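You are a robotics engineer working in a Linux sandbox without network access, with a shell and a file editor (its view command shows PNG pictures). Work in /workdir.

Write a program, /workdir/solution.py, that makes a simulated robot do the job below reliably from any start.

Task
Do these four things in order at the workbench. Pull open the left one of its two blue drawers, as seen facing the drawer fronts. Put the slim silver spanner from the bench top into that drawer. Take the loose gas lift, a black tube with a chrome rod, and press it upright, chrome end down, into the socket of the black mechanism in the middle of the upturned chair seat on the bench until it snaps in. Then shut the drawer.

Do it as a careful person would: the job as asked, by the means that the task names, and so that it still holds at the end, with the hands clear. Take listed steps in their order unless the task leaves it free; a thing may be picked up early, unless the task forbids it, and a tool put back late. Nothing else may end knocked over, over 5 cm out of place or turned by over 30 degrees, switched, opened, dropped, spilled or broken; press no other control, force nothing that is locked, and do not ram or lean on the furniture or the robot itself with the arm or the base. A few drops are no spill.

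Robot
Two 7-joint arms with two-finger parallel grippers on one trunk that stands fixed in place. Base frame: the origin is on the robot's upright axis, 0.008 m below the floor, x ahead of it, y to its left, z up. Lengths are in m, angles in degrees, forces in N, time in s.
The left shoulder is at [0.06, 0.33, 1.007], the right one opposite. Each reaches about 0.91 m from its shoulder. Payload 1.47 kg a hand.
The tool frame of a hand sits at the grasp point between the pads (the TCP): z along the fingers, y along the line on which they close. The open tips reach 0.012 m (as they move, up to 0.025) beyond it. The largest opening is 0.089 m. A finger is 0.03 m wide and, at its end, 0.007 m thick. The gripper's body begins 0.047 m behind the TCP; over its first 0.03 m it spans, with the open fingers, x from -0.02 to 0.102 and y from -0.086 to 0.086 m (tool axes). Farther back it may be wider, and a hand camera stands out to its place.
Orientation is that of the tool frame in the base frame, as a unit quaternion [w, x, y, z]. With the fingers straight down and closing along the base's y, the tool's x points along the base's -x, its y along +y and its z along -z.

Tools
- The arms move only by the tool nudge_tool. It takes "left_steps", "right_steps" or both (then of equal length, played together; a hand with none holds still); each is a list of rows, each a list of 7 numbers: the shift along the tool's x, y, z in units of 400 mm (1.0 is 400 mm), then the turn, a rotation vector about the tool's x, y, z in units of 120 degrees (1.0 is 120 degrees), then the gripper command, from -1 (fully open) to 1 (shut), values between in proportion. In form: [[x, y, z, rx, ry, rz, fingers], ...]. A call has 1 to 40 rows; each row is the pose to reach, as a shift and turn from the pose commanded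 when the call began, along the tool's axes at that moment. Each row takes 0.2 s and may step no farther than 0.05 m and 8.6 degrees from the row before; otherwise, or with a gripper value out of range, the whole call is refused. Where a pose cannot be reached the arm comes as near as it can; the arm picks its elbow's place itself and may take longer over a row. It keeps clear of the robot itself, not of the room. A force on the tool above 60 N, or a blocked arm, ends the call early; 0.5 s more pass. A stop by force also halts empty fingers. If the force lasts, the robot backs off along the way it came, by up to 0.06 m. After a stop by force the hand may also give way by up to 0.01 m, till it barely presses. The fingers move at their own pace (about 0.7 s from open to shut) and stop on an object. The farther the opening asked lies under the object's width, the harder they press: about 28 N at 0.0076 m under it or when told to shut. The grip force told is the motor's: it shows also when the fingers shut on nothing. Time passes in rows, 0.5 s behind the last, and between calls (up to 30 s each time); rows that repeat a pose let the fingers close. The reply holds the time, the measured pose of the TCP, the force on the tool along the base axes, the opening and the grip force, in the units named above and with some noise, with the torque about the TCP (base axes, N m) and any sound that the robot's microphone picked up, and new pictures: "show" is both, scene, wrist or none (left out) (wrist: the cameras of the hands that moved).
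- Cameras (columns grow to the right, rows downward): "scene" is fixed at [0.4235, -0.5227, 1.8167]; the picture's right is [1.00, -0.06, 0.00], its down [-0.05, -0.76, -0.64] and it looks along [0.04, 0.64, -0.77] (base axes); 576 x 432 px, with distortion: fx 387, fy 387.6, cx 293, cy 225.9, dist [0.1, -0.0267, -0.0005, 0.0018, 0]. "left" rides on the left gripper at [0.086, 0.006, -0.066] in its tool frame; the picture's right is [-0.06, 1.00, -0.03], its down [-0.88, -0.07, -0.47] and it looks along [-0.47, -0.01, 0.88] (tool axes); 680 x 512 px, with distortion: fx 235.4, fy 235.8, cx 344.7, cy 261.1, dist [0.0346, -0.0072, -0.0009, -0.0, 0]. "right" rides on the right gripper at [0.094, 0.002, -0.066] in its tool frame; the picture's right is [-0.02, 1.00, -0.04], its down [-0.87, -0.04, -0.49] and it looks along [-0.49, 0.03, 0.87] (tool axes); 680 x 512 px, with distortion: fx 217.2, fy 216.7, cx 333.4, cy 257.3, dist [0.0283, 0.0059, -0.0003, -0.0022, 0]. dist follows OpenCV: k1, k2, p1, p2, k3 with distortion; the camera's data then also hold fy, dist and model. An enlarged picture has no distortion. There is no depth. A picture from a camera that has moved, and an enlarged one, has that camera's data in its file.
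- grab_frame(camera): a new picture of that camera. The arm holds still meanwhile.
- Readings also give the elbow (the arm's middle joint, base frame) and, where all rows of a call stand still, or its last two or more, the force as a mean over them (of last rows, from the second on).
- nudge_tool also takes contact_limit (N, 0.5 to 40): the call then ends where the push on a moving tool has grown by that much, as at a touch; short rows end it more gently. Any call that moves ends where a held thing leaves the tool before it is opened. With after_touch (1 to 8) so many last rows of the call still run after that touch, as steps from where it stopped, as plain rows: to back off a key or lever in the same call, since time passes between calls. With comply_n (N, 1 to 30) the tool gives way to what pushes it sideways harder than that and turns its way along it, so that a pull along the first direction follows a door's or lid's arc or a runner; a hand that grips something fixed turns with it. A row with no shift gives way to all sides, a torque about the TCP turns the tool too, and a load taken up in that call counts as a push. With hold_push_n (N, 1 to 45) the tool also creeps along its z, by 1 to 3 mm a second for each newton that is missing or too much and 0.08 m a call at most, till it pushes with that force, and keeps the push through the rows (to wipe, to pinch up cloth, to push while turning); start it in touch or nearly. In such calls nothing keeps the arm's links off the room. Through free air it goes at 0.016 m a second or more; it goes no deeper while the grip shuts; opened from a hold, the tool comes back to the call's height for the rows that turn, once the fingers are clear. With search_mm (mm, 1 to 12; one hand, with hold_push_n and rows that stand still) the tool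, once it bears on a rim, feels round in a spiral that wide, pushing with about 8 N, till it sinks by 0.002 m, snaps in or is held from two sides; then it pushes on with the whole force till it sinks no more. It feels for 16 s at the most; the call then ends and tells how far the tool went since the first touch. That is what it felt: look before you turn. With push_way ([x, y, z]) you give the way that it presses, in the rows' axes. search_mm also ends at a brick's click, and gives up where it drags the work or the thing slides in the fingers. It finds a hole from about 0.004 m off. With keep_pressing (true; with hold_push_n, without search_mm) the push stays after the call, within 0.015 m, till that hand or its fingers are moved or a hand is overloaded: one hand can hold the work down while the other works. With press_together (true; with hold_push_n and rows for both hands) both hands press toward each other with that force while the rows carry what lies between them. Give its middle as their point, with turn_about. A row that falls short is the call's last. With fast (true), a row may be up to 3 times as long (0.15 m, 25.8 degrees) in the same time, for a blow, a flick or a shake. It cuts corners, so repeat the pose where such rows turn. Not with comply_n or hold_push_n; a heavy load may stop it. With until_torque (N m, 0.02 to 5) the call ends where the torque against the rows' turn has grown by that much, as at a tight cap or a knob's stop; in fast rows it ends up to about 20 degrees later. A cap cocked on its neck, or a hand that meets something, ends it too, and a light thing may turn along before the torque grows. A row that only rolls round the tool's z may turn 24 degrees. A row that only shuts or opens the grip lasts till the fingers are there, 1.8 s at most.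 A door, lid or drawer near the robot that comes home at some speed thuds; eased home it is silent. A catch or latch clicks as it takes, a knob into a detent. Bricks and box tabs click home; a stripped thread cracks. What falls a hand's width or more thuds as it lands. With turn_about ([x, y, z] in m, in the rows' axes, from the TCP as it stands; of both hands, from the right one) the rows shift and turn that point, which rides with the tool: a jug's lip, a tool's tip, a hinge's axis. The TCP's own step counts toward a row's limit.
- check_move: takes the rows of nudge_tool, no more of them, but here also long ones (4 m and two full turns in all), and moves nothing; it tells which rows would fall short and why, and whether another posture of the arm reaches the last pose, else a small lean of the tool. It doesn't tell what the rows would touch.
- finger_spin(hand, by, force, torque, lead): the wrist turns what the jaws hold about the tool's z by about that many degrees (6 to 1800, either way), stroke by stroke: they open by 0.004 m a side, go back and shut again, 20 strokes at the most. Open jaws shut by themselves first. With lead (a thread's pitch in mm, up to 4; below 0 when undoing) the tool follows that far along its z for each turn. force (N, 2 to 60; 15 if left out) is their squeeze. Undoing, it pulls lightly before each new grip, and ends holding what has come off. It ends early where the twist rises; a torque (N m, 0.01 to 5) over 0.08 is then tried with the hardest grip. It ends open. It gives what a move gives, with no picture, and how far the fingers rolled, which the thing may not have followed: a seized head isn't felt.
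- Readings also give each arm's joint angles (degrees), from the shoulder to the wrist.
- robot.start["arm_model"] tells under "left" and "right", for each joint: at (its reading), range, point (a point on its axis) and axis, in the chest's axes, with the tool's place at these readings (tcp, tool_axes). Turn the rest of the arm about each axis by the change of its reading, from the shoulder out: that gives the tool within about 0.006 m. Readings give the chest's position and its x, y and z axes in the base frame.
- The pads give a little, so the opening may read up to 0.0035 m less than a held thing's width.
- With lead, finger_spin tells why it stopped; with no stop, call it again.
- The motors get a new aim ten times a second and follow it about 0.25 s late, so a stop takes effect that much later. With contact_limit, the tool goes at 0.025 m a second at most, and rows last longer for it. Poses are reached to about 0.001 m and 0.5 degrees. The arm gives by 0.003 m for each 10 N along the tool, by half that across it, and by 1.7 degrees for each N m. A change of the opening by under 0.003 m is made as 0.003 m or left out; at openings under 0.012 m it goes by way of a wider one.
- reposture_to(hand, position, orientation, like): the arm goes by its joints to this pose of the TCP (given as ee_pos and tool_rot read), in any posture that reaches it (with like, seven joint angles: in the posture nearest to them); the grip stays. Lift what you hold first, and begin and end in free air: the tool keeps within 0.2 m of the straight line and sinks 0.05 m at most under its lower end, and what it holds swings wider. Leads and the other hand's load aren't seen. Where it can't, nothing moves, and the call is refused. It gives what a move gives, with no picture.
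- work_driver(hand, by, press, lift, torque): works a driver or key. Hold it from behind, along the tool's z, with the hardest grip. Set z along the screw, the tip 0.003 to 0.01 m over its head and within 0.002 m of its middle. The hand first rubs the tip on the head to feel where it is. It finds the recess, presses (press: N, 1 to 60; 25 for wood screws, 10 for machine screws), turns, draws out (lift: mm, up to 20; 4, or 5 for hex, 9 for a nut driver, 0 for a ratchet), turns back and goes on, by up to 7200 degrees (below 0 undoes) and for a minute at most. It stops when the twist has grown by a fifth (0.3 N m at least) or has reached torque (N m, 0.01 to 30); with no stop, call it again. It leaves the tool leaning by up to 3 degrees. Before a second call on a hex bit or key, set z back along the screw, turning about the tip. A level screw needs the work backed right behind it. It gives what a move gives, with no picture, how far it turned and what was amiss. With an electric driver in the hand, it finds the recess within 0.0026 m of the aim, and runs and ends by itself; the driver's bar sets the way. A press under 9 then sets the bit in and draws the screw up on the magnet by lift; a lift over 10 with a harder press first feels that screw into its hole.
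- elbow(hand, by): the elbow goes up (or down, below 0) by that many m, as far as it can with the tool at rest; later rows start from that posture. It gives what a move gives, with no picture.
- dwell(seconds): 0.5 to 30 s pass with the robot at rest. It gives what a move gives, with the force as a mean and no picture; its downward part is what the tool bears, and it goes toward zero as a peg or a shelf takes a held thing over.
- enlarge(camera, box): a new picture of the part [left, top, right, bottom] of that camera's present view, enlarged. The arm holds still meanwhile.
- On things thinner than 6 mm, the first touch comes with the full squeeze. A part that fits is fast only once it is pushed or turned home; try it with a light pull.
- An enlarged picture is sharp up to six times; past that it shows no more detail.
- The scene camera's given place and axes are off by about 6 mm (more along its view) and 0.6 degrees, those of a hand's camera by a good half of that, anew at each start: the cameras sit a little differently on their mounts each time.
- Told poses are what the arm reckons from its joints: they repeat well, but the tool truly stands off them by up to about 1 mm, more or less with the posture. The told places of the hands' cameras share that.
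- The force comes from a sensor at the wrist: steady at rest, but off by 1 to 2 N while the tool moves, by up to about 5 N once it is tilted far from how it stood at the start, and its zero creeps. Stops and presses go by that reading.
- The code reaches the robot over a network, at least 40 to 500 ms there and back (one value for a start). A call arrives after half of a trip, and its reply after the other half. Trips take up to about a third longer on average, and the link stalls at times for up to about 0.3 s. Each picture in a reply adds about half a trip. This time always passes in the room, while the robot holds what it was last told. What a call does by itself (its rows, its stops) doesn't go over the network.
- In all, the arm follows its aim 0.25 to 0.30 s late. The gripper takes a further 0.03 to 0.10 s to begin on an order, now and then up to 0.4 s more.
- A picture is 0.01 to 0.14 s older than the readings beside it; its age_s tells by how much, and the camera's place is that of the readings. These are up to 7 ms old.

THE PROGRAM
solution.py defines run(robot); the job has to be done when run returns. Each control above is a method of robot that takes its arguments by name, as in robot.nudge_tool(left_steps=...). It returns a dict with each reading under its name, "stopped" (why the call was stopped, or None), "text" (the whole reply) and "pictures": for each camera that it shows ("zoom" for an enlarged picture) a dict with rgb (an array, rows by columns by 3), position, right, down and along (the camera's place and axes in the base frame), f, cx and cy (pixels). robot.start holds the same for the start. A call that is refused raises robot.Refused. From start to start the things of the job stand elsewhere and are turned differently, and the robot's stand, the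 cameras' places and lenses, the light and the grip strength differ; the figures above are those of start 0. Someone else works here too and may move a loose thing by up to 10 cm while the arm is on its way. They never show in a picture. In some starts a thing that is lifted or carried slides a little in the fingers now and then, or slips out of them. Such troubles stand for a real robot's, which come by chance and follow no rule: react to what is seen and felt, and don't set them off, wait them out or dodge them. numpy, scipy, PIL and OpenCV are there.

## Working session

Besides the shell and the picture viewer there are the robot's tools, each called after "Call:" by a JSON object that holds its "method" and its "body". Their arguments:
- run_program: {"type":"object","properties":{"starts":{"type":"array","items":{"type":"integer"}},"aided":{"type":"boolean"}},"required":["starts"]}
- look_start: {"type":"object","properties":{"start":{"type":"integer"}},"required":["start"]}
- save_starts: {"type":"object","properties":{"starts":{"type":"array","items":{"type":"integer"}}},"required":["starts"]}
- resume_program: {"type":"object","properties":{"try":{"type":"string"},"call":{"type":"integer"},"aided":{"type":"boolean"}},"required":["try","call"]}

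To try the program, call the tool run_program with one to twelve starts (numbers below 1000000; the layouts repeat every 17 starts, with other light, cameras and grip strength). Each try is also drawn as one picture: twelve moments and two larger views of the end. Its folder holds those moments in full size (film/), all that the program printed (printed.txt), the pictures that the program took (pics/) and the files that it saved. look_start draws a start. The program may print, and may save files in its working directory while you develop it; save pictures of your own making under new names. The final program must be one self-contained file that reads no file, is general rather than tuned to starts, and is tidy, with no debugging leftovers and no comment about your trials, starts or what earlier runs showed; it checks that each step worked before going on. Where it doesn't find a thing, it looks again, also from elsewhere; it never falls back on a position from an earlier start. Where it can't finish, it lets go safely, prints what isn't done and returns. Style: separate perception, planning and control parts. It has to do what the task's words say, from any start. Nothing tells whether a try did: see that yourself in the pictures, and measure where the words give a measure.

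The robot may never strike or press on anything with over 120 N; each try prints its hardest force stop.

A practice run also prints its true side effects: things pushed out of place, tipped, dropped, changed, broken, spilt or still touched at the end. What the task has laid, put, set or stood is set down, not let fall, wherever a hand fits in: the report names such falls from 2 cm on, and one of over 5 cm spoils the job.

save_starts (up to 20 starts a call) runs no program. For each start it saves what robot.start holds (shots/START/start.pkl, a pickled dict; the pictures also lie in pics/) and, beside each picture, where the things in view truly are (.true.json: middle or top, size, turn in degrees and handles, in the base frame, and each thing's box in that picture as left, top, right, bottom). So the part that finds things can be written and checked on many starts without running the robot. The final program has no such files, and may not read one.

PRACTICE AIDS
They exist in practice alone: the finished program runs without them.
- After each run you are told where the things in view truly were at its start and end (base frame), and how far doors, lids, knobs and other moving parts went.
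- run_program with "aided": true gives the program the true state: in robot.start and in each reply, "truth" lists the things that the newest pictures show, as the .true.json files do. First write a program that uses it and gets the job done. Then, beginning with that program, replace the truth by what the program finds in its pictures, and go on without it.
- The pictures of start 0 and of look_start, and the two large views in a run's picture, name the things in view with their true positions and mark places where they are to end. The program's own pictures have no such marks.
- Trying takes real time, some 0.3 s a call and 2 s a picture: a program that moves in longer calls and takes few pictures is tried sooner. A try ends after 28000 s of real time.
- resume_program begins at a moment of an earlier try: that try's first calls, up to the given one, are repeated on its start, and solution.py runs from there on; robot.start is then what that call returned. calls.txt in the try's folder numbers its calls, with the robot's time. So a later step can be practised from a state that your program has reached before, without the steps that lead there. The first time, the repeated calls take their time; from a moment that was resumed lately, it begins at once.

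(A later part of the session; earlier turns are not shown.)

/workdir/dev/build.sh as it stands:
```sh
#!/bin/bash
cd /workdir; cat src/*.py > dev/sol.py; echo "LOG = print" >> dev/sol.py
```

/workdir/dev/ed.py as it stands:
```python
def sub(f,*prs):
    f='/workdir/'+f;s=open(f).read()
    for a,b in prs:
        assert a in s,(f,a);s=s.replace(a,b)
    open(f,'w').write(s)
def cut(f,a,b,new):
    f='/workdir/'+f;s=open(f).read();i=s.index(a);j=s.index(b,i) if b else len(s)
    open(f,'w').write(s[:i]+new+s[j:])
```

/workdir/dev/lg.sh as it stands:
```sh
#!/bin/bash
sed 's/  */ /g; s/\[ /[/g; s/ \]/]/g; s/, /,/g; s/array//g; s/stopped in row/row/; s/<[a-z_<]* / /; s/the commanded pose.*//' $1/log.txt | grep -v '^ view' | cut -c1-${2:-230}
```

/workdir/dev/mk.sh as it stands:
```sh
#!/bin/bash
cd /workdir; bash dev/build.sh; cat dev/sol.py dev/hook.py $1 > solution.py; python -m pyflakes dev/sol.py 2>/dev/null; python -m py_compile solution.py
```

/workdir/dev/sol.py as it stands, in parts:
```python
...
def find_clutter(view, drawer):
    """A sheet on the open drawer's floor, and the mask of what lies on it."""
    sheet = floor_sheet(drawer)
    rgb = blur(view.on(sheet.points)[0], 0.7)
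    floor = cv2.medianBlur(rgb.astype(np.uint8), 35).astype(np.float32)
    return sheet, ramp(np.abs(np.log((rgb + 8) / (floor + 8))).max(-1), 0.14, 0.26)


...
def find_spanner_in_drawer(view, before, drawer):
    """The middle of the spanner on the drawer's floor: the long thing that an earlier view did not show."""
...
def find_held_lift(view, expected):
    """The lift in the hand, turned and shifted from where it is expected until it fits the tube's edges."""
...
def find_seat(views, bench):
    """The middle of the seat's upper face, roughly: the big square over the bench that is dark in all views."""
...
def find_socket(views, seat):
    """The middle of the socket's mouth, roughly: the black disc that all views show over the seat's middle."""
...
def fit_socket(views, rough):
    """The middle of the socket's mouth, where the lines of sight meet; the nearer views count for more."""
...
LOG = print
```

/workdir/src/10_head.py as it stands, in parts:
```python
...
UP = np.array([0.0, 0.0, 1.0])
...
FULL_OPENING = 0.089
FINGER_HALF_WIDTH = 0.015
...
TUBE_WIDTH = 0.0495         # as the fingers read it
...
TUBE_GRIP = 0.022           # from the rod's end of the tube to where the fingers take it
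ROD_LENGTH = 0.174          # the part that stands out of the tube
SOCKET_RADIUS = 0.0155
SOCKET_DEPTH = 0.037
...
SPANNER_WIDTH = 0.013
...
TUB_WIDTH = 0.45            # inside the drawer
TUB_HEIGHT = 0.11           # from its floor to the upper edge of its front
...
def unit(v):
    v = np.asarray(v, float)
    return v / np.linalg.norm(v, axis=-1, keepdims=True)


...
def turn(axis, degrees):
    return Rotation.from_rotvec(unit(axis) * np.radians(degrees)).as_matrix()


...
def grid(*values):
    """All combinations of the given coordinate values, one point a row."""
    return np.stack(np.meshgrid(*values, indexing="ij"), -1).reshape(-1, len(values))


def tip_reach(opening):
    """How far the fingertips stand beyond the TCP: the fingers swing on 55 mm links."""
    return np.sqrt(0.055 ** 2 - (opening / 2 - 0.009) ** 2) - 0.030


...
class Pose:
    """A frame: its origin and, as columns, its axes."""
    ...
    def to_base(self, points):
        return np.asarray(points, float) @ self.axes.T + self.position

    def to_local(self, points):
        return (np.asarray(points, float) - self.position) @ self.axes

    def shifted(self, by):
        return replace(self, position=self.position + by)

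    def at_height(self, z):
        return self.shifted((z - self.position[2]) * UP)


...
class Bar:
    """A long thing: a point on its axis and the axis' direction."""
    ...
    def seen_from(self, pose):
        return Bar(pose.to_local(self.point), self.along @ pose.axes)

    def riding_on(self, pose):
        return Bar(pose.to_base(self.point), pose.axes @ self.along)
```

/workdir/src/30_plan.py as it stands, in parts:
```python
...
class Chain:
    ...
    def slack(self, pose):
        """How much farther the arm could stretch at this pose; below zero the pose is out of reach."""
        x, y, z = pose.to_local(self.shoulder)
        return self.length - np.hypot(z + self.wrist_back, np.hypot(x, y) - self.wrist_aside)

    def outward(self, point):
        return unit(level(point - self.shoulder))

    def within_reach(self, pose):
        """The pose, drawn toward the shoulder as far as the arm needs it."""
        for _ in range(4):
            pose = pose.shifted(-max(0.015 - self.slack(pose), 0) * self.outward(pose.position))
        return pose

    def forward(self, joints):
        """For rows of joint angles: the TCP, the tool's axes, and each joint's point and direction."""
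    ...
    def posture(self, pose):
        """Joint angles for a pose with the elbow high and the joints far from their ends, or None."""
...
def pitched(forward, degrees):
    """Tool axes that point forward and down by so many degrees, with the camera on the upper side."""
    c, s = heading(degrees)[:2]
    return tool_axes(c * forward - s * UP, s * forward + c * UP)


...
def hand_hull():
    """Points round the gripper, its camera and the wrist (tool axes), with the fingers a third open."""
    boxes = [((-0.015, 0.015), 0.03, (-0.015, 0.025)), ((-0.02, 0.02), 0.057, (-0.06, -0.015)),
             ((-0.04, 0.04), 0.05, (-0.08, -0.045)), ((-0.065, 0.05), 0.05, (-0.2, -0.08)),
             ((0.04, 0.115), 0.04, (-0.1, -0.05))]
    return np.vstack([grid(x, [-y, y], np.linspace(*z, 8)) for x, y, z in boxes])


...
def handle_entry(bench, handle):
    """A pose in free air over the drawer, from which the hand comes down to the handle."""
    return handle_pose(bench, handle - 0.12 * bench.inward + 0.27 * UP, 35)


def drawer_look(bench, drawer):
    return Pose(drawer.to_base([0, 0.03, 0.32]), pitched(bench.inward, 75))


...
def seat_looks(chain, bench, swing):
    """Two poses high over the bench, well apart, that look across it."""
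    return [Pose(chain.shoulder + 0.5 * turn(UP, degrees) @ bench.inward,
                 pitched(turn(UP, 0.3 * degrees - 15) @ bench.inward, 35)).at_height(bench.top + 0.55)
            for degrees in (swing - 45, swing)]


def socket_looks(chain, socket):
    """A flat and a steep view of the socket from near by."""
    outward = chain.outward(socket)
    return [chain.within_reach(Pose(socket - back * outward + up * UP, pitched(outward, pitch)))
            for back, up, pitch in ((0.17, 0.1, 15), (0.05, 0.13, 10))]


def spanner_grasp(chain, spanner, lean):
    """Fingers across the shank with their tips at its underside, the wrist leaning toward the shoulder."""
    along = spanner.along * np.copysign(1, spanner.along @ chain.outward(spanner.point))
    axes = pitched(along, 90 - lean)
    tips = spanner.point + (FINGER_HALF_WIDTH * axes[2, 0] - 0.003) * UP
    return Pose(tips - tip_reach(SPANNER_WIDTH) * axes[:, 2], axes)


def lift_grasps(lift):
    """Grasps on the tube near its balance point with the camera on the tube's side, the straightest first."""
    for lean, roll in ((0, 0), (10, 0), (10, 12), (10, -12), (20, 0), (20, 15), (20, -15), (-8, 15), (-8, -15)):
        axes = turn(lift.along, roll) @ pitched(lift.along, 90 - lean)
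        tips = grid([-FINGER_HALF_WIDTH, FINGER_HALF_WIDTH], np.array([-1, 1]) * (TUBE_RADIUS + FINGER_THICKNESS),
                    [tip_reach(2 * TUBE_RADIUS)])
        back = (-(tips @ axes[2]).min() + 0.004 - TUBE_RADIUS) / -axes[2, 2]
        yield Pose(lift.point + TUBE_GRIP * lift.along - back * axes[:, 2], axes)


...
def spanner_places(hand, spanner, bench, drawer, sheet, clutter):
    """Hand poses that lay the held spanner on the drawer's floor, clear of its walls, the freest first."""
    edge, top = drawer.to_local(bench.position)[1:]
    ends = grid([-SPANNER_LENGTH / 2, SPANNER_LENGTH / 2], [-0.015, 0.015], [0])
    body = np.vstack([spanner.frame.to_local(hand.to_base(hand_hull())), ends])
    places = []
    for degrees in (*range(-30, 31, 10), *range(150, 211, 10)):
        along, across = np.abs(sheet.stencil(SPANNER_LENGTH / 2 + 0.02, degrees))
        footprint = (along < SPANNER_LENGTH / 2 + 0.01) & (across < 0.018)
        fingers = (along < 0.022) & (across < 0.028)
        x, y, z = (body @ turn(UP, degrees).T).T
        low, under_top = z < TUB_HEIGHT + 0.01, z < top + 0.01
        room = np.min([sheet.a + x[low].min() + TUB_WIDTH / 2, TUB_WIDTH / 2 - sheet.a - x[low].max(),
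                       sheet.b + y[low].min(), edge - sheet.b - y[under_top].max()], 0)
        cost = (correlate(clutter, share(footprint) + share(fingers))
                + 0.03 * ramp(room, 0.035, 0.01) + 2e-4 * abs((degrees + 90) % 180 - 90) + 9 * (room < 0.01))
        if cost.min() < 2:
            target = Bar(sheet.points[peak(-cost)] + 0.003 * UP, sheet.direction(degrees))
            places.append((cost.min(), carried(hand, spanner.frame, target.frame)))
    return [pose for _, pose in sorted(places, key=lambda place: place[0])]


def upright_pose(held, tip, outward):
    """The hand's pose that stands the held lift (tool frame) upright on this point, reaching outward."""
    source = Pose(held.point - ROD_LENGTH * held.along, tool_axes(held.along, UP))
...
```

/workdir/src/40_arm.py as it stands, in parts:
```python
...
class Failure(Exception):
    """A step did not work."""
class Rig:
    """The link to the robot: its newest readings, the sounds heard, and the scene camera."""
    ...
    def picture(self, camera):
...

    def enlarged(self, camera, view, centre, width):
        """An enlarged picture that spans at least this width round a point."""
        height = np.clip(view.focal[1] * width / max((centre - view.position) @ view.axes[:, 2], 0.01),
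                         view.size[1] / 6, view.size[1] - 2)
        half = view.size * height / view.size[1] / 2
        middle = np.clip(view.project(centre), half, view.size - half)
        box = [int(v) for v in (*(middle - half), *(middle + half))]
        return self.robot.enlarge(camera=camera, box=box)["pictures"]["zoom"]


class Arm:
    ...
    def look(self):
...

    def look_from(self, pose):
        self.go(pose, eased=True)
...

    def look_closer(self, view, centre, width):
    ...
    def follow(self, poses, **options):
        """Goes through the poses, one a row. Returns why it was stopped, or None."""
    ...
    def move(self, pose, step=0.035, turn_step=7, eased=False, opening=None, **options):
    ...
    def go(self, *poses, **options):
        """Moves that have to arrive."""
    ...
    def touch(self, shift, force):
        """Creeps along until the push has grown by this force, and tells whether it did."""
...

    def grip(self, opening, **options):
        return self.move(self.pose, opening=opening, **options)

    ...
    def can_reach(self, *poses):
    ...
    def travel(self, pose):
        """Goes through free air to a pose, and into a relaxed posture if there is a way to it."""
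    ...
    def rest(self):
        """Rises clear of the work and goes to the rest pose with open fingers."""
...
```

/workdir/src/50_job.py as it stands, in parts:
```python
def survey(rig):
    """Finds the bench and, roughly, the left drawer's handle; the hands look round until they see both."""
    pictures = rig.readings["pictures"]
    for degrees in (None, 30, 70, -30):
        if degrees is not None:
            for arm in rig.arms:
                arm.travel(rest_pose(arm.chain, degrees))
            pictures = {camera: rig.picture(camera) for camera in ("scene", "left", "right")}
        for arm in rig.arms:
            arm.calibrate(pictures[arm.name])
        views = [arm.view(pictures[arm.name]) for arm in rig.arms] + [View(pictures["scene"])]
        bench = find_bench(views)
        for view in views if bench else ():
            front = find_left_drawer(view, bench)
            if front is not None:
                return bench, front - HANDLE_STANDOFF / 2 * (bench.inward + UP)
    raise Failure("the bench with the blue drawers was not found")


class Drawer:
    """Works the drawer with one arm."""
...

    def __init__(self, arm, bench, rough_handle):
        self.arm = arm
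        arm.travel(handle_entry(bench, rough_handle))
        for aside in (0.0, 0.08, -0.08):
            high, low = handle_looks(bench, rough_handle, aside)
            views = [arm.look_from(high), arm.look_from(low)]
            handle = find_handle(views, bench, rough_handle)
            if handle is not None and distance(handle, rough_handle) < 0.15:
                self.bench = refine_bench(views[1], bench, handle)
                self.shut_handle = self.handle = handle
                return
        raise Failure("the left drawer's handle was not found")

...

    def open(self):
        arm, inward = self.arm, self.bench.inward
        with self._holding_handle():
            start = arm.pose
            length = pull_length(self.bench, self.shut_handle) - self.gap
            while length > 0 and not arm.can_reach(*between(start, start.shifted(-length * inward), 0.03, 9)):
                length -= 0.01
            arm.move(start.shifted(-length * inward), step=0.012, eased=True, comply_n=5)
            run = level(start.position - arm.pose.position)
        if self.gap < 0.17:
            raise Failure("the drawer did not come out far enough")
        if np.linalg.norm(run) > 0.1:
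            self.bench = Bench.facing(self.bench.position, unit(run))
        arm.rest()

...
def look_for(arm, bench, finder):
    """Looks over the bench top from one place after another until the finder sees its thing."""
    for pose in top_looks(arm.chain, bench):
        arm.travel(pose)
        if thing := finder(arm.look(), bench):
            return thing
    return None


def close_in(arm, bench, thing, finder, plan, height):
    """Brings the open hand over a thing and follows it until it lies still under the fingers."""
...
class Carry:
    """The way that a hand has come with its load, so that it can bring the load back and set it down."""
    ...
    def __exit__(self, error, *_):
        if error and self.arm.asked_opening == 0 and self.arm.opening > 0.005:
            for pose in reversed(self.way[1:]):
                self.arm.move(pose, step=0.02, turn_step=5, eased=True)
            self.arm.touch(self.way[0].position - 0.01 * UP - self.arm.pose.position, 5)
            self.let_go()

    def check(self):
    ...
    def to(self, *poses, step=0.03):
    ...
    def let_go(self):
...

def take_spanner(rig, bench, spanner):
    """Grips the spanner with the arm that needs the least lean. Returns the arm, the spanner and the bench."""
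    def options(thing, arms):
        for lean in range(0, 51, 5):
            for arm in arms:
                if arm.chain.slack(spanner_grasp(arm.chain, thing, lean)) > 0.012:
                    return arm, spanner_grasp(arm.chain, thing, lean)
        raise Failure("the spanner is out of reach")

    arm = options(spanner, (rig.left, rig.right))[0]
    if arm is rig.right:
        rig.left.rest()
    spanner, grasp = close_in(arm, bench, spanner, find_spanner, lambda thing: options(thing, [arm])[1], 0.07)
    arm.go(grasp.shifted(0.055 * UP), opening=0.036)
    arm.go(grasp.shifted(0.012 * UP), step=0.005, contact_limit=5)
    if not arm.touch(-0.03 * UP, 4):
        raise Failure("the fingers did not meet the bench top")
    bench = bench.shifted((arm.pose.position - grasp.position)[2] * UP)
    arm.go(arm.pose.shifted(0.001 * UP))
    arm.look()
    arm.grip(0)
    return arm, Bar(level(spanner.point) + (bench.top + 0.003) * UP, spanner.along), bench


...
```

```bash
cd /workdir/dev && python - <<'EOF'
from ed import *
sub('src/10_head.py',("ROD_LENGTH = 0.174 ","ROD_LENGTH = 0.177 "))
cut('src/30_plan.py','def spanner_grasp(','def lift_grasps','''def spanner_grasp(spanner, forward, lean):
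    """Fingers across the shank with their tips at its underside, leaning so that they point forward."""
    axes = pitched(spanner.along * np.copysign(1, spanner.along @ forward), 90 - lean)
    tips = spanner.point + (FINGER_HALF_WIDTH * abs(axes[2, 0]) - 0.003) * UP
    return Pose(tips - tip_reach(SPANNER_WIDTH) * axes[:, 2], axes)


def room_in_drawer(bench, drawer, points, a=0.0, b=0.0):
    """How far points (drawer's frame, shifted by a and b) keep from its walls and from the top over it."""
    edge, top = drawer.to_local(bench.position)[1:]
    x, y, z = points.T
    low, under_top = z < TUB_HEIGHT + 0.01, (z < top + 0.01) & (z > TUB_HEIGHT - 0.015)
    return np.min([a + x[low].min() + TUB_WIDTH / 2, TUB_WIDTH / 2 - a - x[low].max(),
                   b + y[low].min(), edge - b - y[z <= z[under_top].max()].max()], 0)


def grasps_in_drawer(spanner, bench, drawer):
    """The grasps on the spanner for which the drawer has room, the roomiest and straightest first."""
    grasps = []
    for side, lean, aside in grid([-1, 1], range(-20, 41, 10), [-0.03, -0.015, 0, 0.015, 0.03]):
        shank = replace(spanner, point=spanner.point + aside * spanner.along)
        grasp = spanner_grasp(shank, side * spanner.along, lean)
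        room = room_in_drawer(bench, drawer, drawer.to_local(grasp.to_base(hand_hull())))
        if room > 0.002:
            grasps.append((min(room, 0.02) - 2e-4 * abs(lean) - 0.2 * abs(aside), grasp))
    return [grasp for _, grasp in sorted(grasps, key=lambda entry: -entry[0])]


''')
sub('src/30_plan.py',('''    low, under_top = z < TUB_HEIGHT + 0.01, (z < top + 0.01) & (z > TUB_HEIGHT - 0.015)
''','''    low, under_top = z < TUB_HEIGHT + 0.01, z < top + 0.01
'''),("y[z <= z[under_top].max()].max()","y[under_top].max()"),
('''    edge, top = drawer.to_local(bench.position)[1:]
    ends =''','''    ends ='''),
('''        x, y, z = (body @ turn(UP, degrees).T).T
        low, under_top = z < TUB_HEIGHT + 0.01, z < top + 0.01
        room = np.min([sheet.a + x[low].min() + TUB_WIDTH / 2, TUB_WIDTH / 2 - sheet.a - x[low].max(),
                       sheet.b + y[low].min(), edge - sheet.b - y[under_top].max()], 0)
''','''        room = room_in_drawer(bench, drawer, body @ turn(UP, degrees).T, sheet.a, sheet.b)
'''))
s=open('/workdir/src/30_plan.py').read().rstrip('\n')+'''


def probe_spots(socket, outward):
    """Where to try the rod's tip: the socket as it was seen, then two rings round that."""
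    return [socket] + [socket + radius * turn(UP, degrees) @ outward
                       for radius, step in ((0.005, 60), (0.01, 30)) for degrees in range(0, 360, step)]


'''
open('/workdir/src/30_plan.py','w').write(s)
sub('src/40_arm.py',('''    def grip(self''','''    def press(self, pose, force):
        """Presses down with this force, and keeps over the pose and as it is turned."""
        self.follow([pose.at_height(self.pose.position[2])] * 10, hold_push_n=force,
                    push_way=(-UP @ self.pose.axes).tolist())

    def grip(self'''))
cut('src/50_job.py','def take_spanner(',None,'''class Spanner:
    """Takes the spanner from where it lies and lays it into the open drawer."""

    def __init__(self, rig, drawer):
        self.rig, self.drawer = rig, drawer
        self.first_view = None

    def _look_into_drawer(self):
        """The spanner, if it has come into the drawer since the first look."""
        arm, drawer = self.rig.left, self.drawer
        arm.travel(drawer_look(drawer.bench, drawer.floor))
        if self.first_view is None:
            self.first_view = arm.look()
            return None
        return find_spanner_in_drawer(arm.look(), self.first_view, drawer.floor)

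    @staticmethod
    def _pinch(arm, spanner, grasp):
        """Feels for what the spanner lies on and grips just over that. Returns the spanner at that height."""
        arm.go(grasp.shifted(0.055 * UP), step=0.02, opening=0.036)
        if not (arm.move(grasp.shifted(0.012 * UP), step=0.005, contact_limit=5) or arm.touch(-0.03 * UP, 4)):
            raise Failure("the fingers met nothing where the spanner was seen")
        spanner = replace(spanner, point=spanner.point + (arm.pose.position - grasp.position)[2] * UP)
        arm.go(arm.pose.shifted(0.001 * UP))
        arm.grip(0)
        return spanner

    def _take_from_top(self):
        def choice(thing, arms):
            for lean in range(0, 51, 5):
                for arm in arms:
                    grasp = spanner_grasp(thing, arm.chain.outward(thing.point), lean)
                    if arm.chain.slack(grasp) > 0.012:
                        return arm, grasp
            raise Failure("the spanner is out of reach")

        rig, bench = self.rig, self.drawer.bench
        spanner = look_for(rig.left, bench, find_spanner)
        taker = choice(spanner, (rig.left, rig.right))[0]
        if taker is rig.right:
            rig.left.rest()
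        spanner, pose = close_in(taker, bench, spanner, find_spanner, lambda thing: choice(thing, [taker])[1], 0.07)
        return taker, self._pinch(taker, spanner, pose)

    def _take_from_drawer(self, spanner):
        arm, bench = self.rig.left, self.drawer.bench
        for grasp in grasps_in_drawer(spanner, bench, self.drawer.floor):
            if arm.chain.posture(grasp) is not None:
                arm.travel(grasp.at_height(bench.top + 0.15))
                return arm, self._pinch(arm, spanner, grasp)
        raise Failure("the spanner has fallen into the drawer where the hand has no room")

    def _lay(self, arm, spanner):
        bench, floor = self.drawer.bench, self.drawer.floor
        with Carry(arm, SPANNER_WIDTH, 0.028) as carry:
            carry.check()
            grasp = arm.pose
            height = grasp.position[2] + max(bench.top - spanner.point[2], 0) + 0.025
            carry.to(grasp.at_height(height), step=0.015)
            for place in spanner_places(grasp, spanner, bench, floor, *find_clutter(self.first_view, floor)):
                way = [Pose(place.position, grasp.axes).at_height(height), place.at_height(height)]
                if arm.can_reach(*way, place):
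                    break
            else:
                raise Failure("there is no place for the spanner in the drawer")
            carry.to(*way)
            arm.move(place.shifted(0.03 * UP), step=0.005, contact_limit=6)
            carry.check()
            touched = arm.touch(-0.05 * UP, 4)
            carry.check()
            if not touched or arm.pose.position[2] > place.position[2] + 0.03:
                raise Failure("the spanner did not get down to the drawer's floor")
            arm.move(arm.pose.shifted(0.001 * UP))
            carry.let_go()

    def stow(self):
        fallen = self._look_into_drawer()
        arm, spanner = self._take_from_drawer(fallen) if fallen else self._take_from_top()
        self._lay(arm, spanner)
        arm.rest()
        if self._look_into_drawer() is None:
            raise Failure("the spanner is not seen in the drawer")


class GasLift:
    """Takes the gas lift from the bench top and presses it into the seat's socket."""

    def __init__(self, rig, drawer):
        self.rig, self.arm, self.drawer = rig, rig.left, drawer
        self.socket = self.outward = None
        self.held = None        # the lift in the tool's frame

    def _locate_socket(self):
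        arm, bench = self.arm, self.drawer.bench
        for swing in (0, -20, 15):
            views = []
            for pose in seat_looks(arm.chain, bench, swing):
                arm.travel(pose)
                wide = arm.look()
                seat = find_seat([wide], bench)
                if seat is None:
                    break
                views.append(arm.look_closer(wide, seat + 0.05 * UP, 0.3))
            rough = None if seat is None else find_socket(views, seat)
            if rough is None:
                continue
            self.outward = arm.chain.outward(rough)
            poses = socket_looks(arm.chain, rough)
            views += [arm.look_closer(arm.look_from(pose), rough, 0.1) for pose in poses]
            arm.go(poses[0].shifted(0.15 * (UP - self.outward)))
            self.socket = fit_socket(views, rough)
            LOG('EST socket', self.socket)
            if self.socket is not None:
                return
        raise Failure("the socket was not found")

    def _take(self):
        def plan(thing):
            for option in lift_grasps(thing):
                if arm.chain.slack(option) > 0.012:
                    return option
            raise Failure("the gas lift is out of reach")

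        arm, bench = self.arm, self.drawer.bench
        lift, grasp = close_in(arm, bench, look_for(arm, bench, find_lift), find_lift, plan, 0.09)
        arm.go(grasp.shifted(0.05 * UP))
        arm.go(grasp, step=0.005, contact_limit=5)
        arm.grip(0)
        held = lift.seen_from(arm.pose)
        self.held = Bar(held.point * [1, 0, 1], unit(held.along * [1, 0, 1]))

    def _upright_on(self, tip):
        """Sees how the lift sits in the fingers now, and returns the pose that stands it on this point."""
        seen = find_held_lift(self.arm.look(), self.held.riding_on(self.arm.pose))
        LOG('   held', seen and seen.seen_from(self.arm.pose))
        if seen is not None:
            self.held = seen.seen_from(self.arm.pose)
        return upright_pose(self.held, tip, self.arm.chain.outward(tip))

    def _bring(self, carry):
        arm, socket = self.arm, self.socket
        carry.to(arm.pose.shifted(0.04 * UP), step=0.01)
        raised = arm.chain.within_reach(arm.pose.at_height(self.drawer.bench.top + 0.2))
        carry.to(raised)
        for tip in (raised.at_height(socket[2]).position, socket - 0.17 * self.outward, socket - 0.05 * self.outward):
            carry.to(self._upright_on(tip + 0.05 * UP))
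        carry.to(self._upright_on(socket + 0.04 * UP), step=0.02)

    def _insert(self, carry):
        """Lowers the rod into the socket; where it meets the rim instead, tries a spot beside."""
        arm = self.arm
        for spot in probe_spots(self.socket, self.outward):
            for height in (0.018, 0.012):
                arm.move(self._upright_on(spot + height * UP), step=0.005, contact_limit=12)
            arm.touch(-(SOCKET_DEPTH + 0.03) * UP, 7)
            carry.check()
            depth = (self._upright_on(spot).position - arm.pose.position)[2]
            LOG('EST depth', depth, arm.pose.position - upright_pose(self.held, self.socket, self.outward).position)
            if depth > 0.6 * SOCKET_DEPTH:
                return
            arm.move(arm.pose.shifted((max(depth, 0) + 0.018) * UP), step=0.01)
        raise Failure("the rod did not find the socket")

    def _press_home(self):
        """Presses harder and harder until it snaps; where no snap is heard, tries it with a light pull."""
        arm, seated = self.arm, self.arm.pose
        self.rig.sounds.clear()
        for force in (20, 32, 45, 45, 45):
            arm.press(seated, force)
            if snapped := any("snap" in sound for sound in self.rig.sounds):
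                break
        arm.follow([arm.pose] * 8, comply_n=2)
        if not snapped and not arm.touch(0.03 * UP, 15):
            raise Failure("the gas lift did not snap in")

    def fit(self):
        arm = self.arm
        if self.socket is None:
            self._locate_socket()
        self._take()
        with Carry(arm, TUBE_WIDTH, FULL_OPENING) as carry:
            carry.check()
            self._bring(carry)
            self._insert(carry)
            self._press_home()
            carry.let_go()
        arm.move(arm.pose.shifted(-0.15 * self.outward), step=0.02, eased=True)
        arm.move(arm.pose.shifted(0.05 * UP - 0.15 * self.outward))
        arm.rest()


def attempt(rig, step, tries=4):
    """Does a step; after a failure brings the hands clear and begins it anew. Tells whether it is done."""
    for _ in range(tries):
        try:
            step()
            return True
        except (Failure, rig.robot.Refused) as trouble:
            print(f"Trouble: {trouble}.")
            LOG('TROUBLE', trouble)
        for arm in rig.arms:
            with suppress(Failure, rig.robot.Refused):
                arm.rest()
    return False


def run(robot):
    rig = Rig(robot)
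    drawer = Drawer(rig)
    steps = {"opening the left drawer": drawer.open,
             "putting the spanner into it": Spanner(rig, drawer).stow,
             "pressing the gas lift into the seat": GasLift(rig, drawer).fit,
             "shutting the drawer": drawer.shut}
    for done, step in enumerate(steps.values()):
        if not attempt(rig, step):
            print(f"Not done: {', '.join(list(steps)[done:])}.")
            return
    print("All four steps are done.")
''')
sub('src/50_job.py',('''    def __init__(self, arm, bench, rough_handle):
        self.arm = arm
        arm.travel(handle_entry(bench, rough_handle))
''','''    def __init__(self, rig):
        self.rig, self.arm = rig, rig.right
        self.bench = self.handle = self.shut_handle = None

    def _locate(self):
        bench, rough_handle = survey(self.rig)
        for arm in self.rig.arms:
            arm.rest()
        self.arm.travel(handle_entry(bench, rough_handle))
'''),("views = [arm.look_from(high), arm.look_from(low)]","views = [self.arm.look_from(high), self.arm.look_from(low)]"),
("                self.shut_handle = self.handle = handle\n","                self.shut_handle = self.handle = handle\n                LOG('EST handle', handle, self.bench.top)\n"),
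('''    def open(self):
''','''    def open(self):
        if self.handle is None:
            self._locate()
'''),
('''            return thing
    return None
''','''            return thing
    raise Failure("it was not found on the bench top")
'''),
('''    pictures = rig.readings["pictures"]
''','''    pictures = rig.readings.get("pictures") or rig.pictures()
'''),('''{camera: rig.picture(camera) for camera in ("scene", "left", "right")}''','rig.pictures()'),
("self.arm.pose.position, 5)","self.arm.pose.position, 12)"))
sub('src/40_arm.py',('''    def enlarged(''','''    def pictures(self):
        return {camera: self.picture(camera) for camera in ("scene", "left", "right")}

    def enlarged('''))
EOF
cd ..; bash dev/mk.sh; git status 2>/dev/null | head -1
```

```text
(no output)
```

```bash
cd /workdir/dev && python - <<'EOF'
from ed import *
sub('src/50_job.py',('''            carry.to(grasp.at_height(height), step=0.015)
''','''            if spanner.point[2] > bench.top - 0.02:     # its far end may lie under the lift's round side
                forward = -spanner.along * np.copysign(1, spanner.along @ bench.inward)
                carry.to(grasp.shifted(0.02 * forward + 0.003 * UP), step=0.01)
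            carry.to(arm.pose.at_height(height), step=0.015)
'''),('def attempt(rig, step, tries=4):','def attempt(rig, name, step, tries=4):'),('f"Trouble: {trouble}."','f"Trouble in {name}: {trouble}."'),
('''    for done, step in enumerate(steps.values()):
        if not attempt(rig, step):''','''    for done, (name, step) in enumerate(steps.items()):
        if not attempt(rig, name, step):'''))
EOF
cd ..; bash dev/mk.sh
```

```text
(no output)
```

Call:
{"method": "run_program", "body": {"starts": [0,11,2,5], "aided": true}}

```text
start 0: the program ran to its end; ended at 226 s after 113 calls; force stops 0; side effects: none; picture: runs/015_start0/film.png
truly, at the start (base frame, m): tool drawer middle [0.726, 0.134, 0.632], slid to 0.0 (shut 0.0, open 0.36); spanner middle [0.68, 0.037, 0.762], turned 25.0 degrees; tilt mechanism middle [0.864, 0.588, 0.992], turned -52.0 degrees
truly, at the end (base frame, m): tool drawer middle [0.726, 0.134, 0.632], slid to 0.0 (shut 0.0, open 0.36); tilt mechanism middle [0.864, 0.588, 0.992], turned -52.0 degrees; left-hand loop armrest middle [0.623, 0.5, 0.883], turned -52.0 degrees
truly, parts that move: tool drawer slides from 0 (shut) to 360 (open) mm: 0 at the start, 0 to 213.5 on the way, 0 at the end; gas lift tube of the bench seat slides from -100 (shut) to 0 (open) mm: -0 at the start, -0 to -0 on the way, -0 at the end; third swivel hood of the base turns from 0 (shut) to 360 (open) degrees: -0 at the start, -0 to -0 on the way, -0 at the end; third twin wheel of the base turns from 0 (shut) to 360 (open) degrees: 0 at the start, 0 to 0 on the way, 0 at the end; tension knob of the bench seat turns from 0 (shut) to 1440 (open) degrees: 360 at the start, 360 to 360 on the way, 360 at the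 end; turntable turns from 0 (shut) to 360 (open) degrees: -0 at the start, -0.1 to -0 on the way, -0.1 at the end; height lever of the bench seat turns from 0 (shut) to 7 (open) degrees: -0 at the start, -0 to -0 on the way, -0 at the end
All four steps are done.

start 11: the program ran to its end; ended at 243 s after 113 calls; force stops 0; side effects: none; picture: runs/015_start11/film.png
truly, at the start (base frame, m): tool drawer middle [0.648, 0.284, 0.625], slid to 0.0 (shut 0.0, open 0.36); spanner middle [0.607, 0.181, 0.755], turned 47.0 degrees; tilt mechanism middle [0.769, 0.743, 0.985], turned -49.0 degrees; left-hand loop armrest middle [0.532, 0.646, 0.876], turned -49.0 degrees; long screw middle [0.472, 0.769, 0.961], turned -27.0 degrees; short screw middle [0.639, 0.77, 0.959], turned -165.0 degrees; gas lift middle [0.545, 0.411, 0.775], turned 41.0 degrees
truly, at the end (base frame, m): tool drawer middle [0.648, 0.284, 0.625], slid to 0.0 (shut 0.0, open 0.36); tilt mechanism middle [0.769, 0.743, 0.985], turned -50.0 degrees; left-hand loop armrest middle [0.532, 0.646, 0.876], turned -50.0 degrees
truly, parts that move: tool drawer slides from 0 (shut) to 360 (open) mm: 0 at the start, 0 to 214.8 on the way, 0 at the end; gas lift tube of the bench seat slides from -100 (shut) to 0 (open) mm: -0 at the start, -0 to -0 on the way, -0 at the end; third swivel hood of the base turns from 0 (shut) to 360 (open) degrees: 0 at the start, 0 to 0 on the way, 0 at the end; tension knob of the bench seat turns from 0 (shut) to 1440 (open) degrees: 360 at the start, 360 to 360 on the way, 360 at the end; height lever of the bench seat turns from 0 (shut) to 7 (open) degrees: -0 at the start, -0 to -0 on the way, -0 at the end; driver bit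 turns from 0 (shut) to 360 (open) degrees: -0 at the start, -0 to -0 on the way, -0 at the end; direction switch slides from 0 (shut) to 14 (open) mm: 0 at the start, 0 to 0 on the way, 0 at the end
All four steps are done.

start 2: the program ran to its end; ended at 230 s after 113 calls; force stops 0; side effects: none; picture: runs/015_start2/film.png
truly, at the start (base frame, m): tool drawer middle [0.733, 0.205, 0.624], slid to 0.0 (shut 0.0, open 0.36); spanner middle [0.695, 0.084, 0.753], turned 43.0 degrees; tilt mechanism middle [0.857, 0.663, 0.984], turned -50.0 degrees
truly, at the end (base frame, m): tool drawer middle [0.733, 0.205, 0.624], slid to 0.0 (shut 0.0, open 0.36); tilt mechanism middle [0.857, 0.663, 0.984], turned -50.0 degrees; left-hand loop armrest middle [0.619, 0.567, 0.875], turned -50.0 degrees
truly, parts that move: tool drawer slides from 0 (shut) to 360 (open) mm: 0 at the start, 0 to 255 on the way, 0 at the end; gas lift tube of the bench seat slides from -100 (shut) to 0 (open) mm: -0 at the start, -0 to -0 on the way, -0 at the end; tension knob of the bench seat turns from 0 (shut) to 1440 (open) degrees: 360 at the start, 360 to 360 on the way, 360 at the end; height lever of the bench seat turns from 0 (shut) to 7 (open) degrees: -0 at the start, -0 to -0 on the way, -0 at the end
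All four steps are done.

start 5: the program ran to its end; ended at 230 s after 113 calls; force stops 0; side effects: none; picture: runs/015_start5/film.png
truly, at the start (base frame, m): tool drawer middle [0.725, 0.285, 0.619], slid to 0.0 (shut 0.0, open 0.36); spanner middle [0.707, 0.156, 0.748], turned 52.0 degrees; tilt mechanism middle [0.759, 0.758, 0.978], turned -39.0 degrees; left-hand loop armrest middle [0.544, 0.618, 0.87], turned -39.0 degrees
truly, at the end (base frame, m): tool drawer middle [0.725, 0.285, 0.619], slid to 0.0 (shut 0.0, open 0.36); tilt mechanism middle [0.759, 0.758, 0.978], turned -39.0 degrees; left-hand loop armrest middle [0.543, 0.62, 0.87], turned -39.0 degrees
truly, parts that move: tool drawer slides from 0 (shut) to 360 (open) mm: 0 at the start, 0 to 262.7 on the way, 0 at the end; gas lift tube of the bench seat slides from -100 (shut) to 0 (open) mm: -0 at the start, -0 to -0 on the way, -0 at the end; third swivel hood of the base turns from 0 (shut) to 360 (open) degrees: -0 at the start, -0 to -0 on the way, -0 at the end; tension knob of the bench seat turns from 0 (shut) to 1440 (open) degrees: 360 at the start, 360 to 360 on the way, 360 at the end; height lever of the bench seat turns from 0 (shut) to 7 (open) degrees: -0 at the start, -0 to -0 on the way, -0 at the end
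All four steps are done.
```

View /workdir/runs/015_start0/film.png

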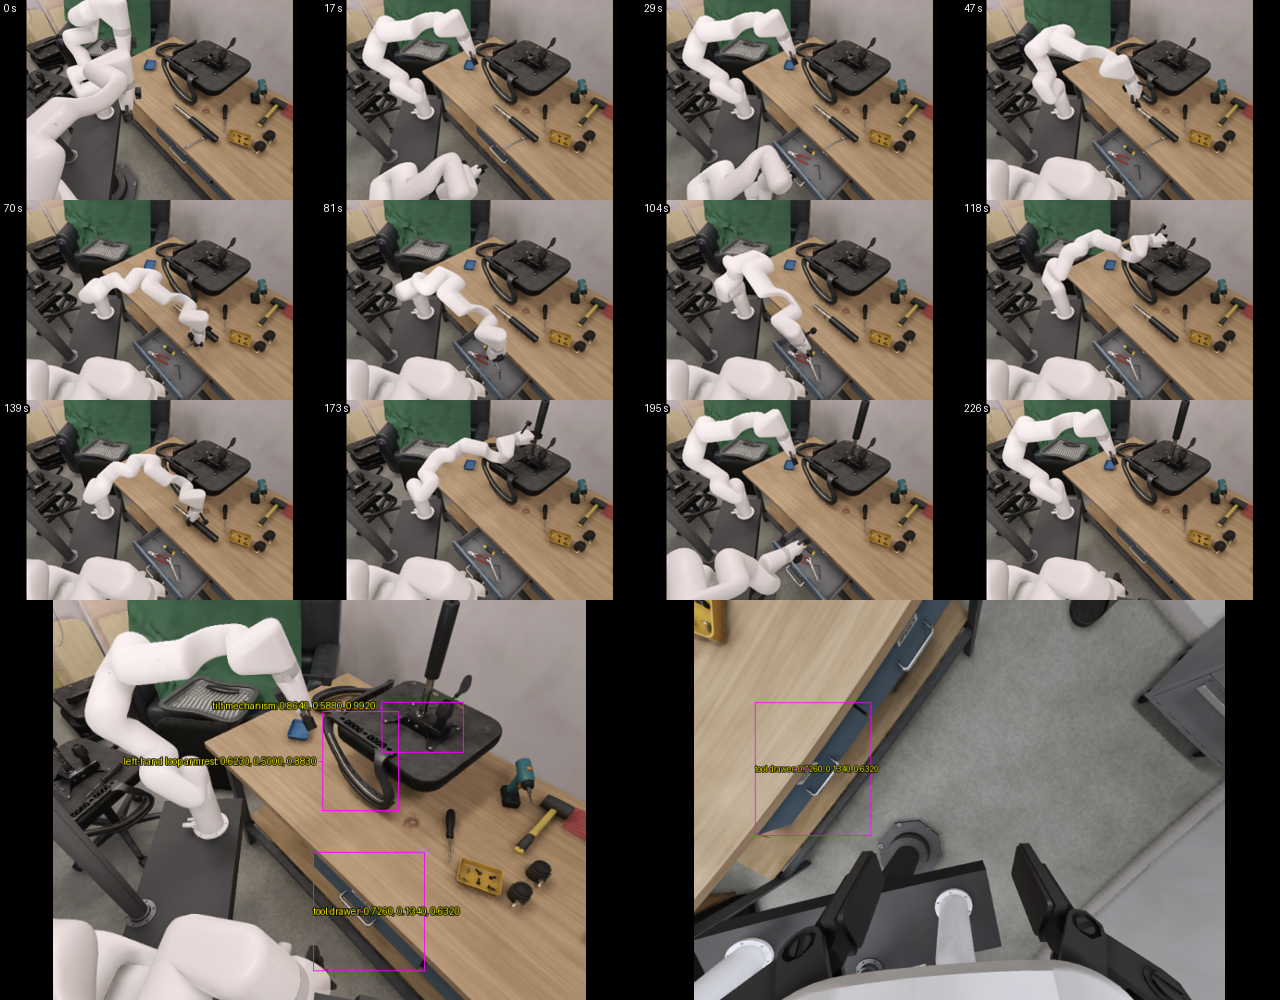

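```bash
cd /workdir; bash dev/lg.sh runs/015_start0 200 | grep -v 'tube end' | tail -36; for s in 11 2 5; do echo == $s; bash dev/lg.sh runs/015_start$s 130 | grep -E 'EST|press|shape 0.4|handle seen'; done
```

```text
160.0 go l nud [0.8115,0.5805,1.2707] F [0.0,-4.0,-8.6] T [-0.08,0.06,0.64] w 0.0497 q [-30,34,29,72,40,-20,-54] {'hardest press of base,trunk or arm so far': '46 N'}
 held Bar(point=([-0.0174,0. ,0.0009]),along=([1. ,0.0014,0.0015]))
162.7 go l nud [0.858,0.5973,1.264] F [-0.1,-3.9,-8.2] T [-0.1,0.11,0.62] w 0.0497 q [-14,47,3,49,46,-9,-47] {'hardest press of base,trunk or arm so far': '46 N'}
 held Bar(point=([-0.0179,-0. ,0.0014]),along=([1. ,-0.0021,-0.0018]))
165.6 _insert l nud [0.8592,0.5953,1.2404] F [-0.3,-4.0,-8.4] T [-0.09,0.09,0.64] w 0.0497 q [-21,47,18,53,42,-14,-54] {'hardest press of base,trunk or arm so far': '46 N'}
 held Bar(point=([-0.0179,0. ,0.0013]),along=([1. ,-0.0025,-0.0003]))
167.1 _insert l nud [0.8589,0.5961,1.2347] F [-0.2,-4.0,-8.2] T [-0.1,0.12,0.62] w 0.0497 q [-22,47,21,54,41,-16,-55] {'hardest press of base,trunk or arm so far': '46 N'}
173.4 touch l nud [0.8572,0.5963,1.1842] F [0.1,-4.4,-2.4] T [-0.11,0.03,0.65] w 0.0497 q [-32,51,38,62,26,-26,-53] row 29 (left hand): the force on the tool changed by as much as was asked; 
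 held Bar(point=([-0.0174,0.0003,0.0012]),along=([1. ,-0.003 ,0.0032]))
EST depth 0.037992431348182754 [-0.0014 -0.0002 -0.038]
176.6 press l nud [0.8559,0.5961,1.184] F [-0.6,-5.3,10.7] T [-0.4,0.15,0.59] w 0.0497 q [-33,52,39,63,24,-26,-52] {'hardest press of base,trunk or arm so far': '46 N'}
179.3 press l nud [0.8573,0.5953,1.1828] F [8.5,-5.2,22.7] T [-0.3,0.14,0.72] w 0.0497 q [-33,52,40,63,23,-27,-52] {'heard': 'snap','hardest press of base,trunk or arm so far': '46 N'}
181.5 _press_home l nud [0.8573,0.5953,1.1828] F [8.3,-5.6,22.4] T [-0.29,0.06,0.79] w 0.0497 q [-33,52,40,63,23,-27,-52] {'hardest press of base,trunk or arm so far': '46 N'}
183.7 grip l nud [0.8574,0.5954,1.1827] F [-0.5,-3.9,0.8] T [-0.09,0.05,0.61] w 0.0889 q [-33,52,39,63,23,-27,-51] {'hardest press of base,trunk or arm so far': '46 N'}
187.5 fit l nud [0.7173,0.5494,1.1605] F [-0.5,-3.9,0.9] T [-0.08,0.09,0.61] w 0.0889 q [-62,29,57,114,13,-45,-34] {'hardest press of base,trunk or arm so far': '46 N'}
189.2 fit l nud [0.5751,0.5021,1.2089] F [-0.1,-3.7,1.0] T [-0.09,0.11,0.61] w 0.0889 q [-81,-21,49,142,-22,-45,32] {'hardest press of base,trunk or arm so far': '46 N'}
192.3 travel l rep [0.4337,0.3958,1.1668] F [-0.3,-0.9,-0.1] T [0.12,-0.04,0.06] w 0.0889 q [-8,-33,-1,120,-1,72,1] {'hardest press of base,trunk or arm so far': '46 N'}
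195.3 travel r rep [0.4681,-0.0673,0.9163] F [0.5,-0.5,-0.2] T [0.06,0.02,0.08] w 0.0889 q [9,2,17,160,-17,-37,-84] {'hardest press of base,trunk or arm so far': '46 N'}
197.8 go r nud [0.3642,-0.149,0.7802] F [0.1,-0.3,-0.2] T [0.03,0.01,0.03] w 0.0889 q [16,26,6,175,-11,-65,-99] {'hardest press of base,trunk or arm so far': '46 N'}
199.0 grip r nud [0.3642,-0.1487,0.7805] F [0.5,-0.2,0.0] T [0.01,0.05,0.05] w 0.0341 q [16,26,6,175,-11,-65,-99] {'hardest press of base,trunk or arm so far': '46 N'}
200.7 _look_at_handle r nud [0.3643,-0.1495,0.6811] F [0.4,-0.3,0.1] T [0.01,0.06,0.05] w 0.0341 q [18,57,4,161,-10,-80,-104] {'hardest press of base,trunk or arm so far': '46 N'}
 handle seen off by 1.0328893313343133e-16
201.6 go r nud [0.3695,-0.144,0.6742] F [0.4,-0.4,-0.1] T [0.03,0.03,0.06] w 0.0341 q [18,58,4,158,-10,-80,-104] {'hardest press of base,trunk or arm so far': '46 N'}
204.1 _holding_handle r nud [0.3891,-0.1297,0.6498] F [0.1,-0.3,0.0] T [0.03,0.01,0.02] w 0.0341 q [18,61,6,152,-9,-76,-104] {'hardest press of base,trunk or arm so far': '46 N'}
205.3 grip r nud [0.3909,-0.1284,0.652] F [0.8,0.9,4.4] T [-0.11,-0.14,-0.33] w 0.0117 q [18,61,6,152,-9,-76,-104] {'hardest press of base,trunk or arm so far': '46 N'}
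211.1 shut r nud [0.5473,-0.0047,0.6516] F [-3.5,-0.9,2.7] T [-0.1,-0.03,-0.23] w 0.0117 q [24,59,8,121,-3,-44,-100] {'hardest press of base,trunk or arm so far': '46 N'}
213.9 touch r nud [0.5586,0.0041,0.6516] F [-3.0,-0.7,2.6] T [-0.1,-0.03,-0.23] w 0.0117 q [24,60,8,118,-3,-42,-99] row 11 (right hand): the force on the tool changed by as much as was asked; 
215.4 grip r nud [0.5587,0.0041,0.6516] F [0.4,-0.3,-0.1] T [0.03,0.04,0.05] w 0.0343 q [25,60,8,118,-3,-42,-99] {'hardest press of base,trunk or arm so far': '46 N'}
216.6 _holding_handle r nud [0.5365,-0.0143,0.6792] F [0.8,-0.3,0.2] T [0.03,0.09,0.07] w 0.0343 q [24,53,8,127,-3,-44,-99] {'hardest press of base,trunk or arm so far': '46 N'}
217.4 _look_at_handle r nud [0.5327,-0.0164,0.68] F [0.7,-0.4,-0.1] T [0.04,0.06,0.07] w 0.0343 q [24,53,8,128,-3,-45,-99] {'hardest press of base,trunk or arm so far': '46 N'}
 handle seen off by 0.0019328802592451847
218.8 go r nud [0.5317,-0.0159,0.7804] F [0.7,-0.1,-0.2] T [0.02,0.07,0.04] w 0.0343 q [23,33,9,137,-3,-35,-96] {'hardest press of base,trunk or arm so far': '46 N'}
220.4 go r nud [0.4688,-0.0675,0.9155] F [0.7,-0.1,0.0] T [0.01,0.04,0.06] w 0.0343 q [14,2,11,160,-17,-37,-84] {'hardest press of base,trunk or arm so far': '46 N'}
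221.4 rest r nud [0.4685,-0.0677,0.948] F [0.7,-0.5,-0.2] T [0.05,0.04,0.1] w 0.0343 q [13,-5,10,159,-26,-30,-75] {'hardest press of base,trunk or arm so far': '46 N'}
222.7 grip r nud [0.469,-0.0677,0.948] F [0.7,-0.4,-0.2] T [0.04,0.04,0.09] w 0.0889 q [13,-5,10,159,-27,-30,-75] {'hardest press of base,trunk or arm so far': '46 N'}
225.7 travel r rep [0.4341,-0.3959,1.1674] F [0.4,0.2,0.0] T [-0.04,0.06,-0.02] w 0.0889 q [-8,-33,-2,121,-1,72,1] {'hardest press of base,trunk or arm so far': '46 N'}
== 11
EST handle [0.4867 0.1512 0.6406] 0.7460000000000002
 handle seen off by 0.001041975596324857
 handle seen off by -0.0010065658915388667
 shape 0.4 0.59 Bar(point=([0.4479,0.1114,0.5996]),along=([0.6511,-0.759 ,0.]))
EST socket [0.7622 0.7515 1.0212]
EST depth 0.03933915707983693 [-0.0006 -0.0005 -0.0393]
188.6 press l nud [0.7623,0.7512,1.1706] F [0.9,0.1,9.9] T [0.0,-0.02,0.05] w 0.0487 q [123,-57,-115,70,26,-35,-74] 
191.4 press l nud [0.7634,0.7511,1.1693] F [8.1,1.6,22.0] T [-0.1,0.24,-0.02] w 0.0487 q [123,-57,-115,70,25,-35,-74] {'heard': 's
193.7 _press_home l nud [0.7634,0.751,1.1692] F [5.7,0.3,21.6] T [-0.47,0.72,0.0] w 0.0487 q [123,-58,-114,70,23,-36,-73] 
 handle seen off by 1.1276718070800056e-16
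 handle seen off by 0.0010271273366376029
== 2
EST handle [0.5741 0.0703 0.6387] 0.7440000000000002
 handle seen off by 1.2422845231285954e-16
 handle seen off by 1.2490366352998881e-16
 shape 0.4 0.74 Bar(point=([0.528 ,-0.0319,0.5977]),along=([0.6442,-0.7648,0.]))
EST socket [0.8523 0.6719 1.0186]
EST depth 0.036421219166246965 [-0.0008 -0.0002 -0.0364]
177.6 press l nud [0.8514,0.6706,1.1706] F [0.4,0.5,11.4] T [0.03,0.2,0.05] w 0.0496 q [-6,59,-36,37,135,4,-105] 
180.2 press l nud [0.851,0.6713,1.1689] F [4.2,3.8,23.6] T [-0.06,0.31,-0.01] w 0.0496 q [-6,59,-36,37,137,4,-106] {'heard': 'snap
182.4 _press_home l nud [0.851,0.6713,1.1688] F [4.3,3.4,23.4] T [0.0,0.31,0.01] w 0.0496 q [-6,59,-36,37,137,4,-106] 
 handle seen off by 0.0011421446357463925
 handle seen off by -0.0022304152459204567
== 5
EST handle [0.5954 0.1232 0.6335] 0.7410000000000002
 handle seen off by 1.1228551419539103e-16
 handle seen off by -0.0009949475177421525
 shape 0.4 0.82 Bar(point=([0.4501,0.1107,0.5925]),along=([-0.7801,0.6256,0.]))
EST socket [0.7526 0.7652 1.0134]
EST depth 0.03674702556969933 [-0.001 -0.0007 -0.0367]
179.7 press l nud [0.7516,0.7634,1.1666] F [1.2,-0.2,10.9] T [-0.24,0.29,0.12] w 0.0496 q [-170,-60,106,69,152,22,-96] 
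182.3 press l nud [0.7516,0.7643,1.1656] F [0.6,-1.0,24.4] T [-0.89,0.96,0.06] w 0.0496 q [-170,-60,106,68,153,21,-96] {'heard': '
184.6 _press_home l nud [0.7515,0.7642,1.1654] F [8.0,6.1,21.6] T [0.15,-0.79,0.23] w 0.0496 q [-170,-59,106,69,150,22,-95] 
 handle seen off by 0.0010033514465322586
 handle seen off by -0.000984840101127651
```

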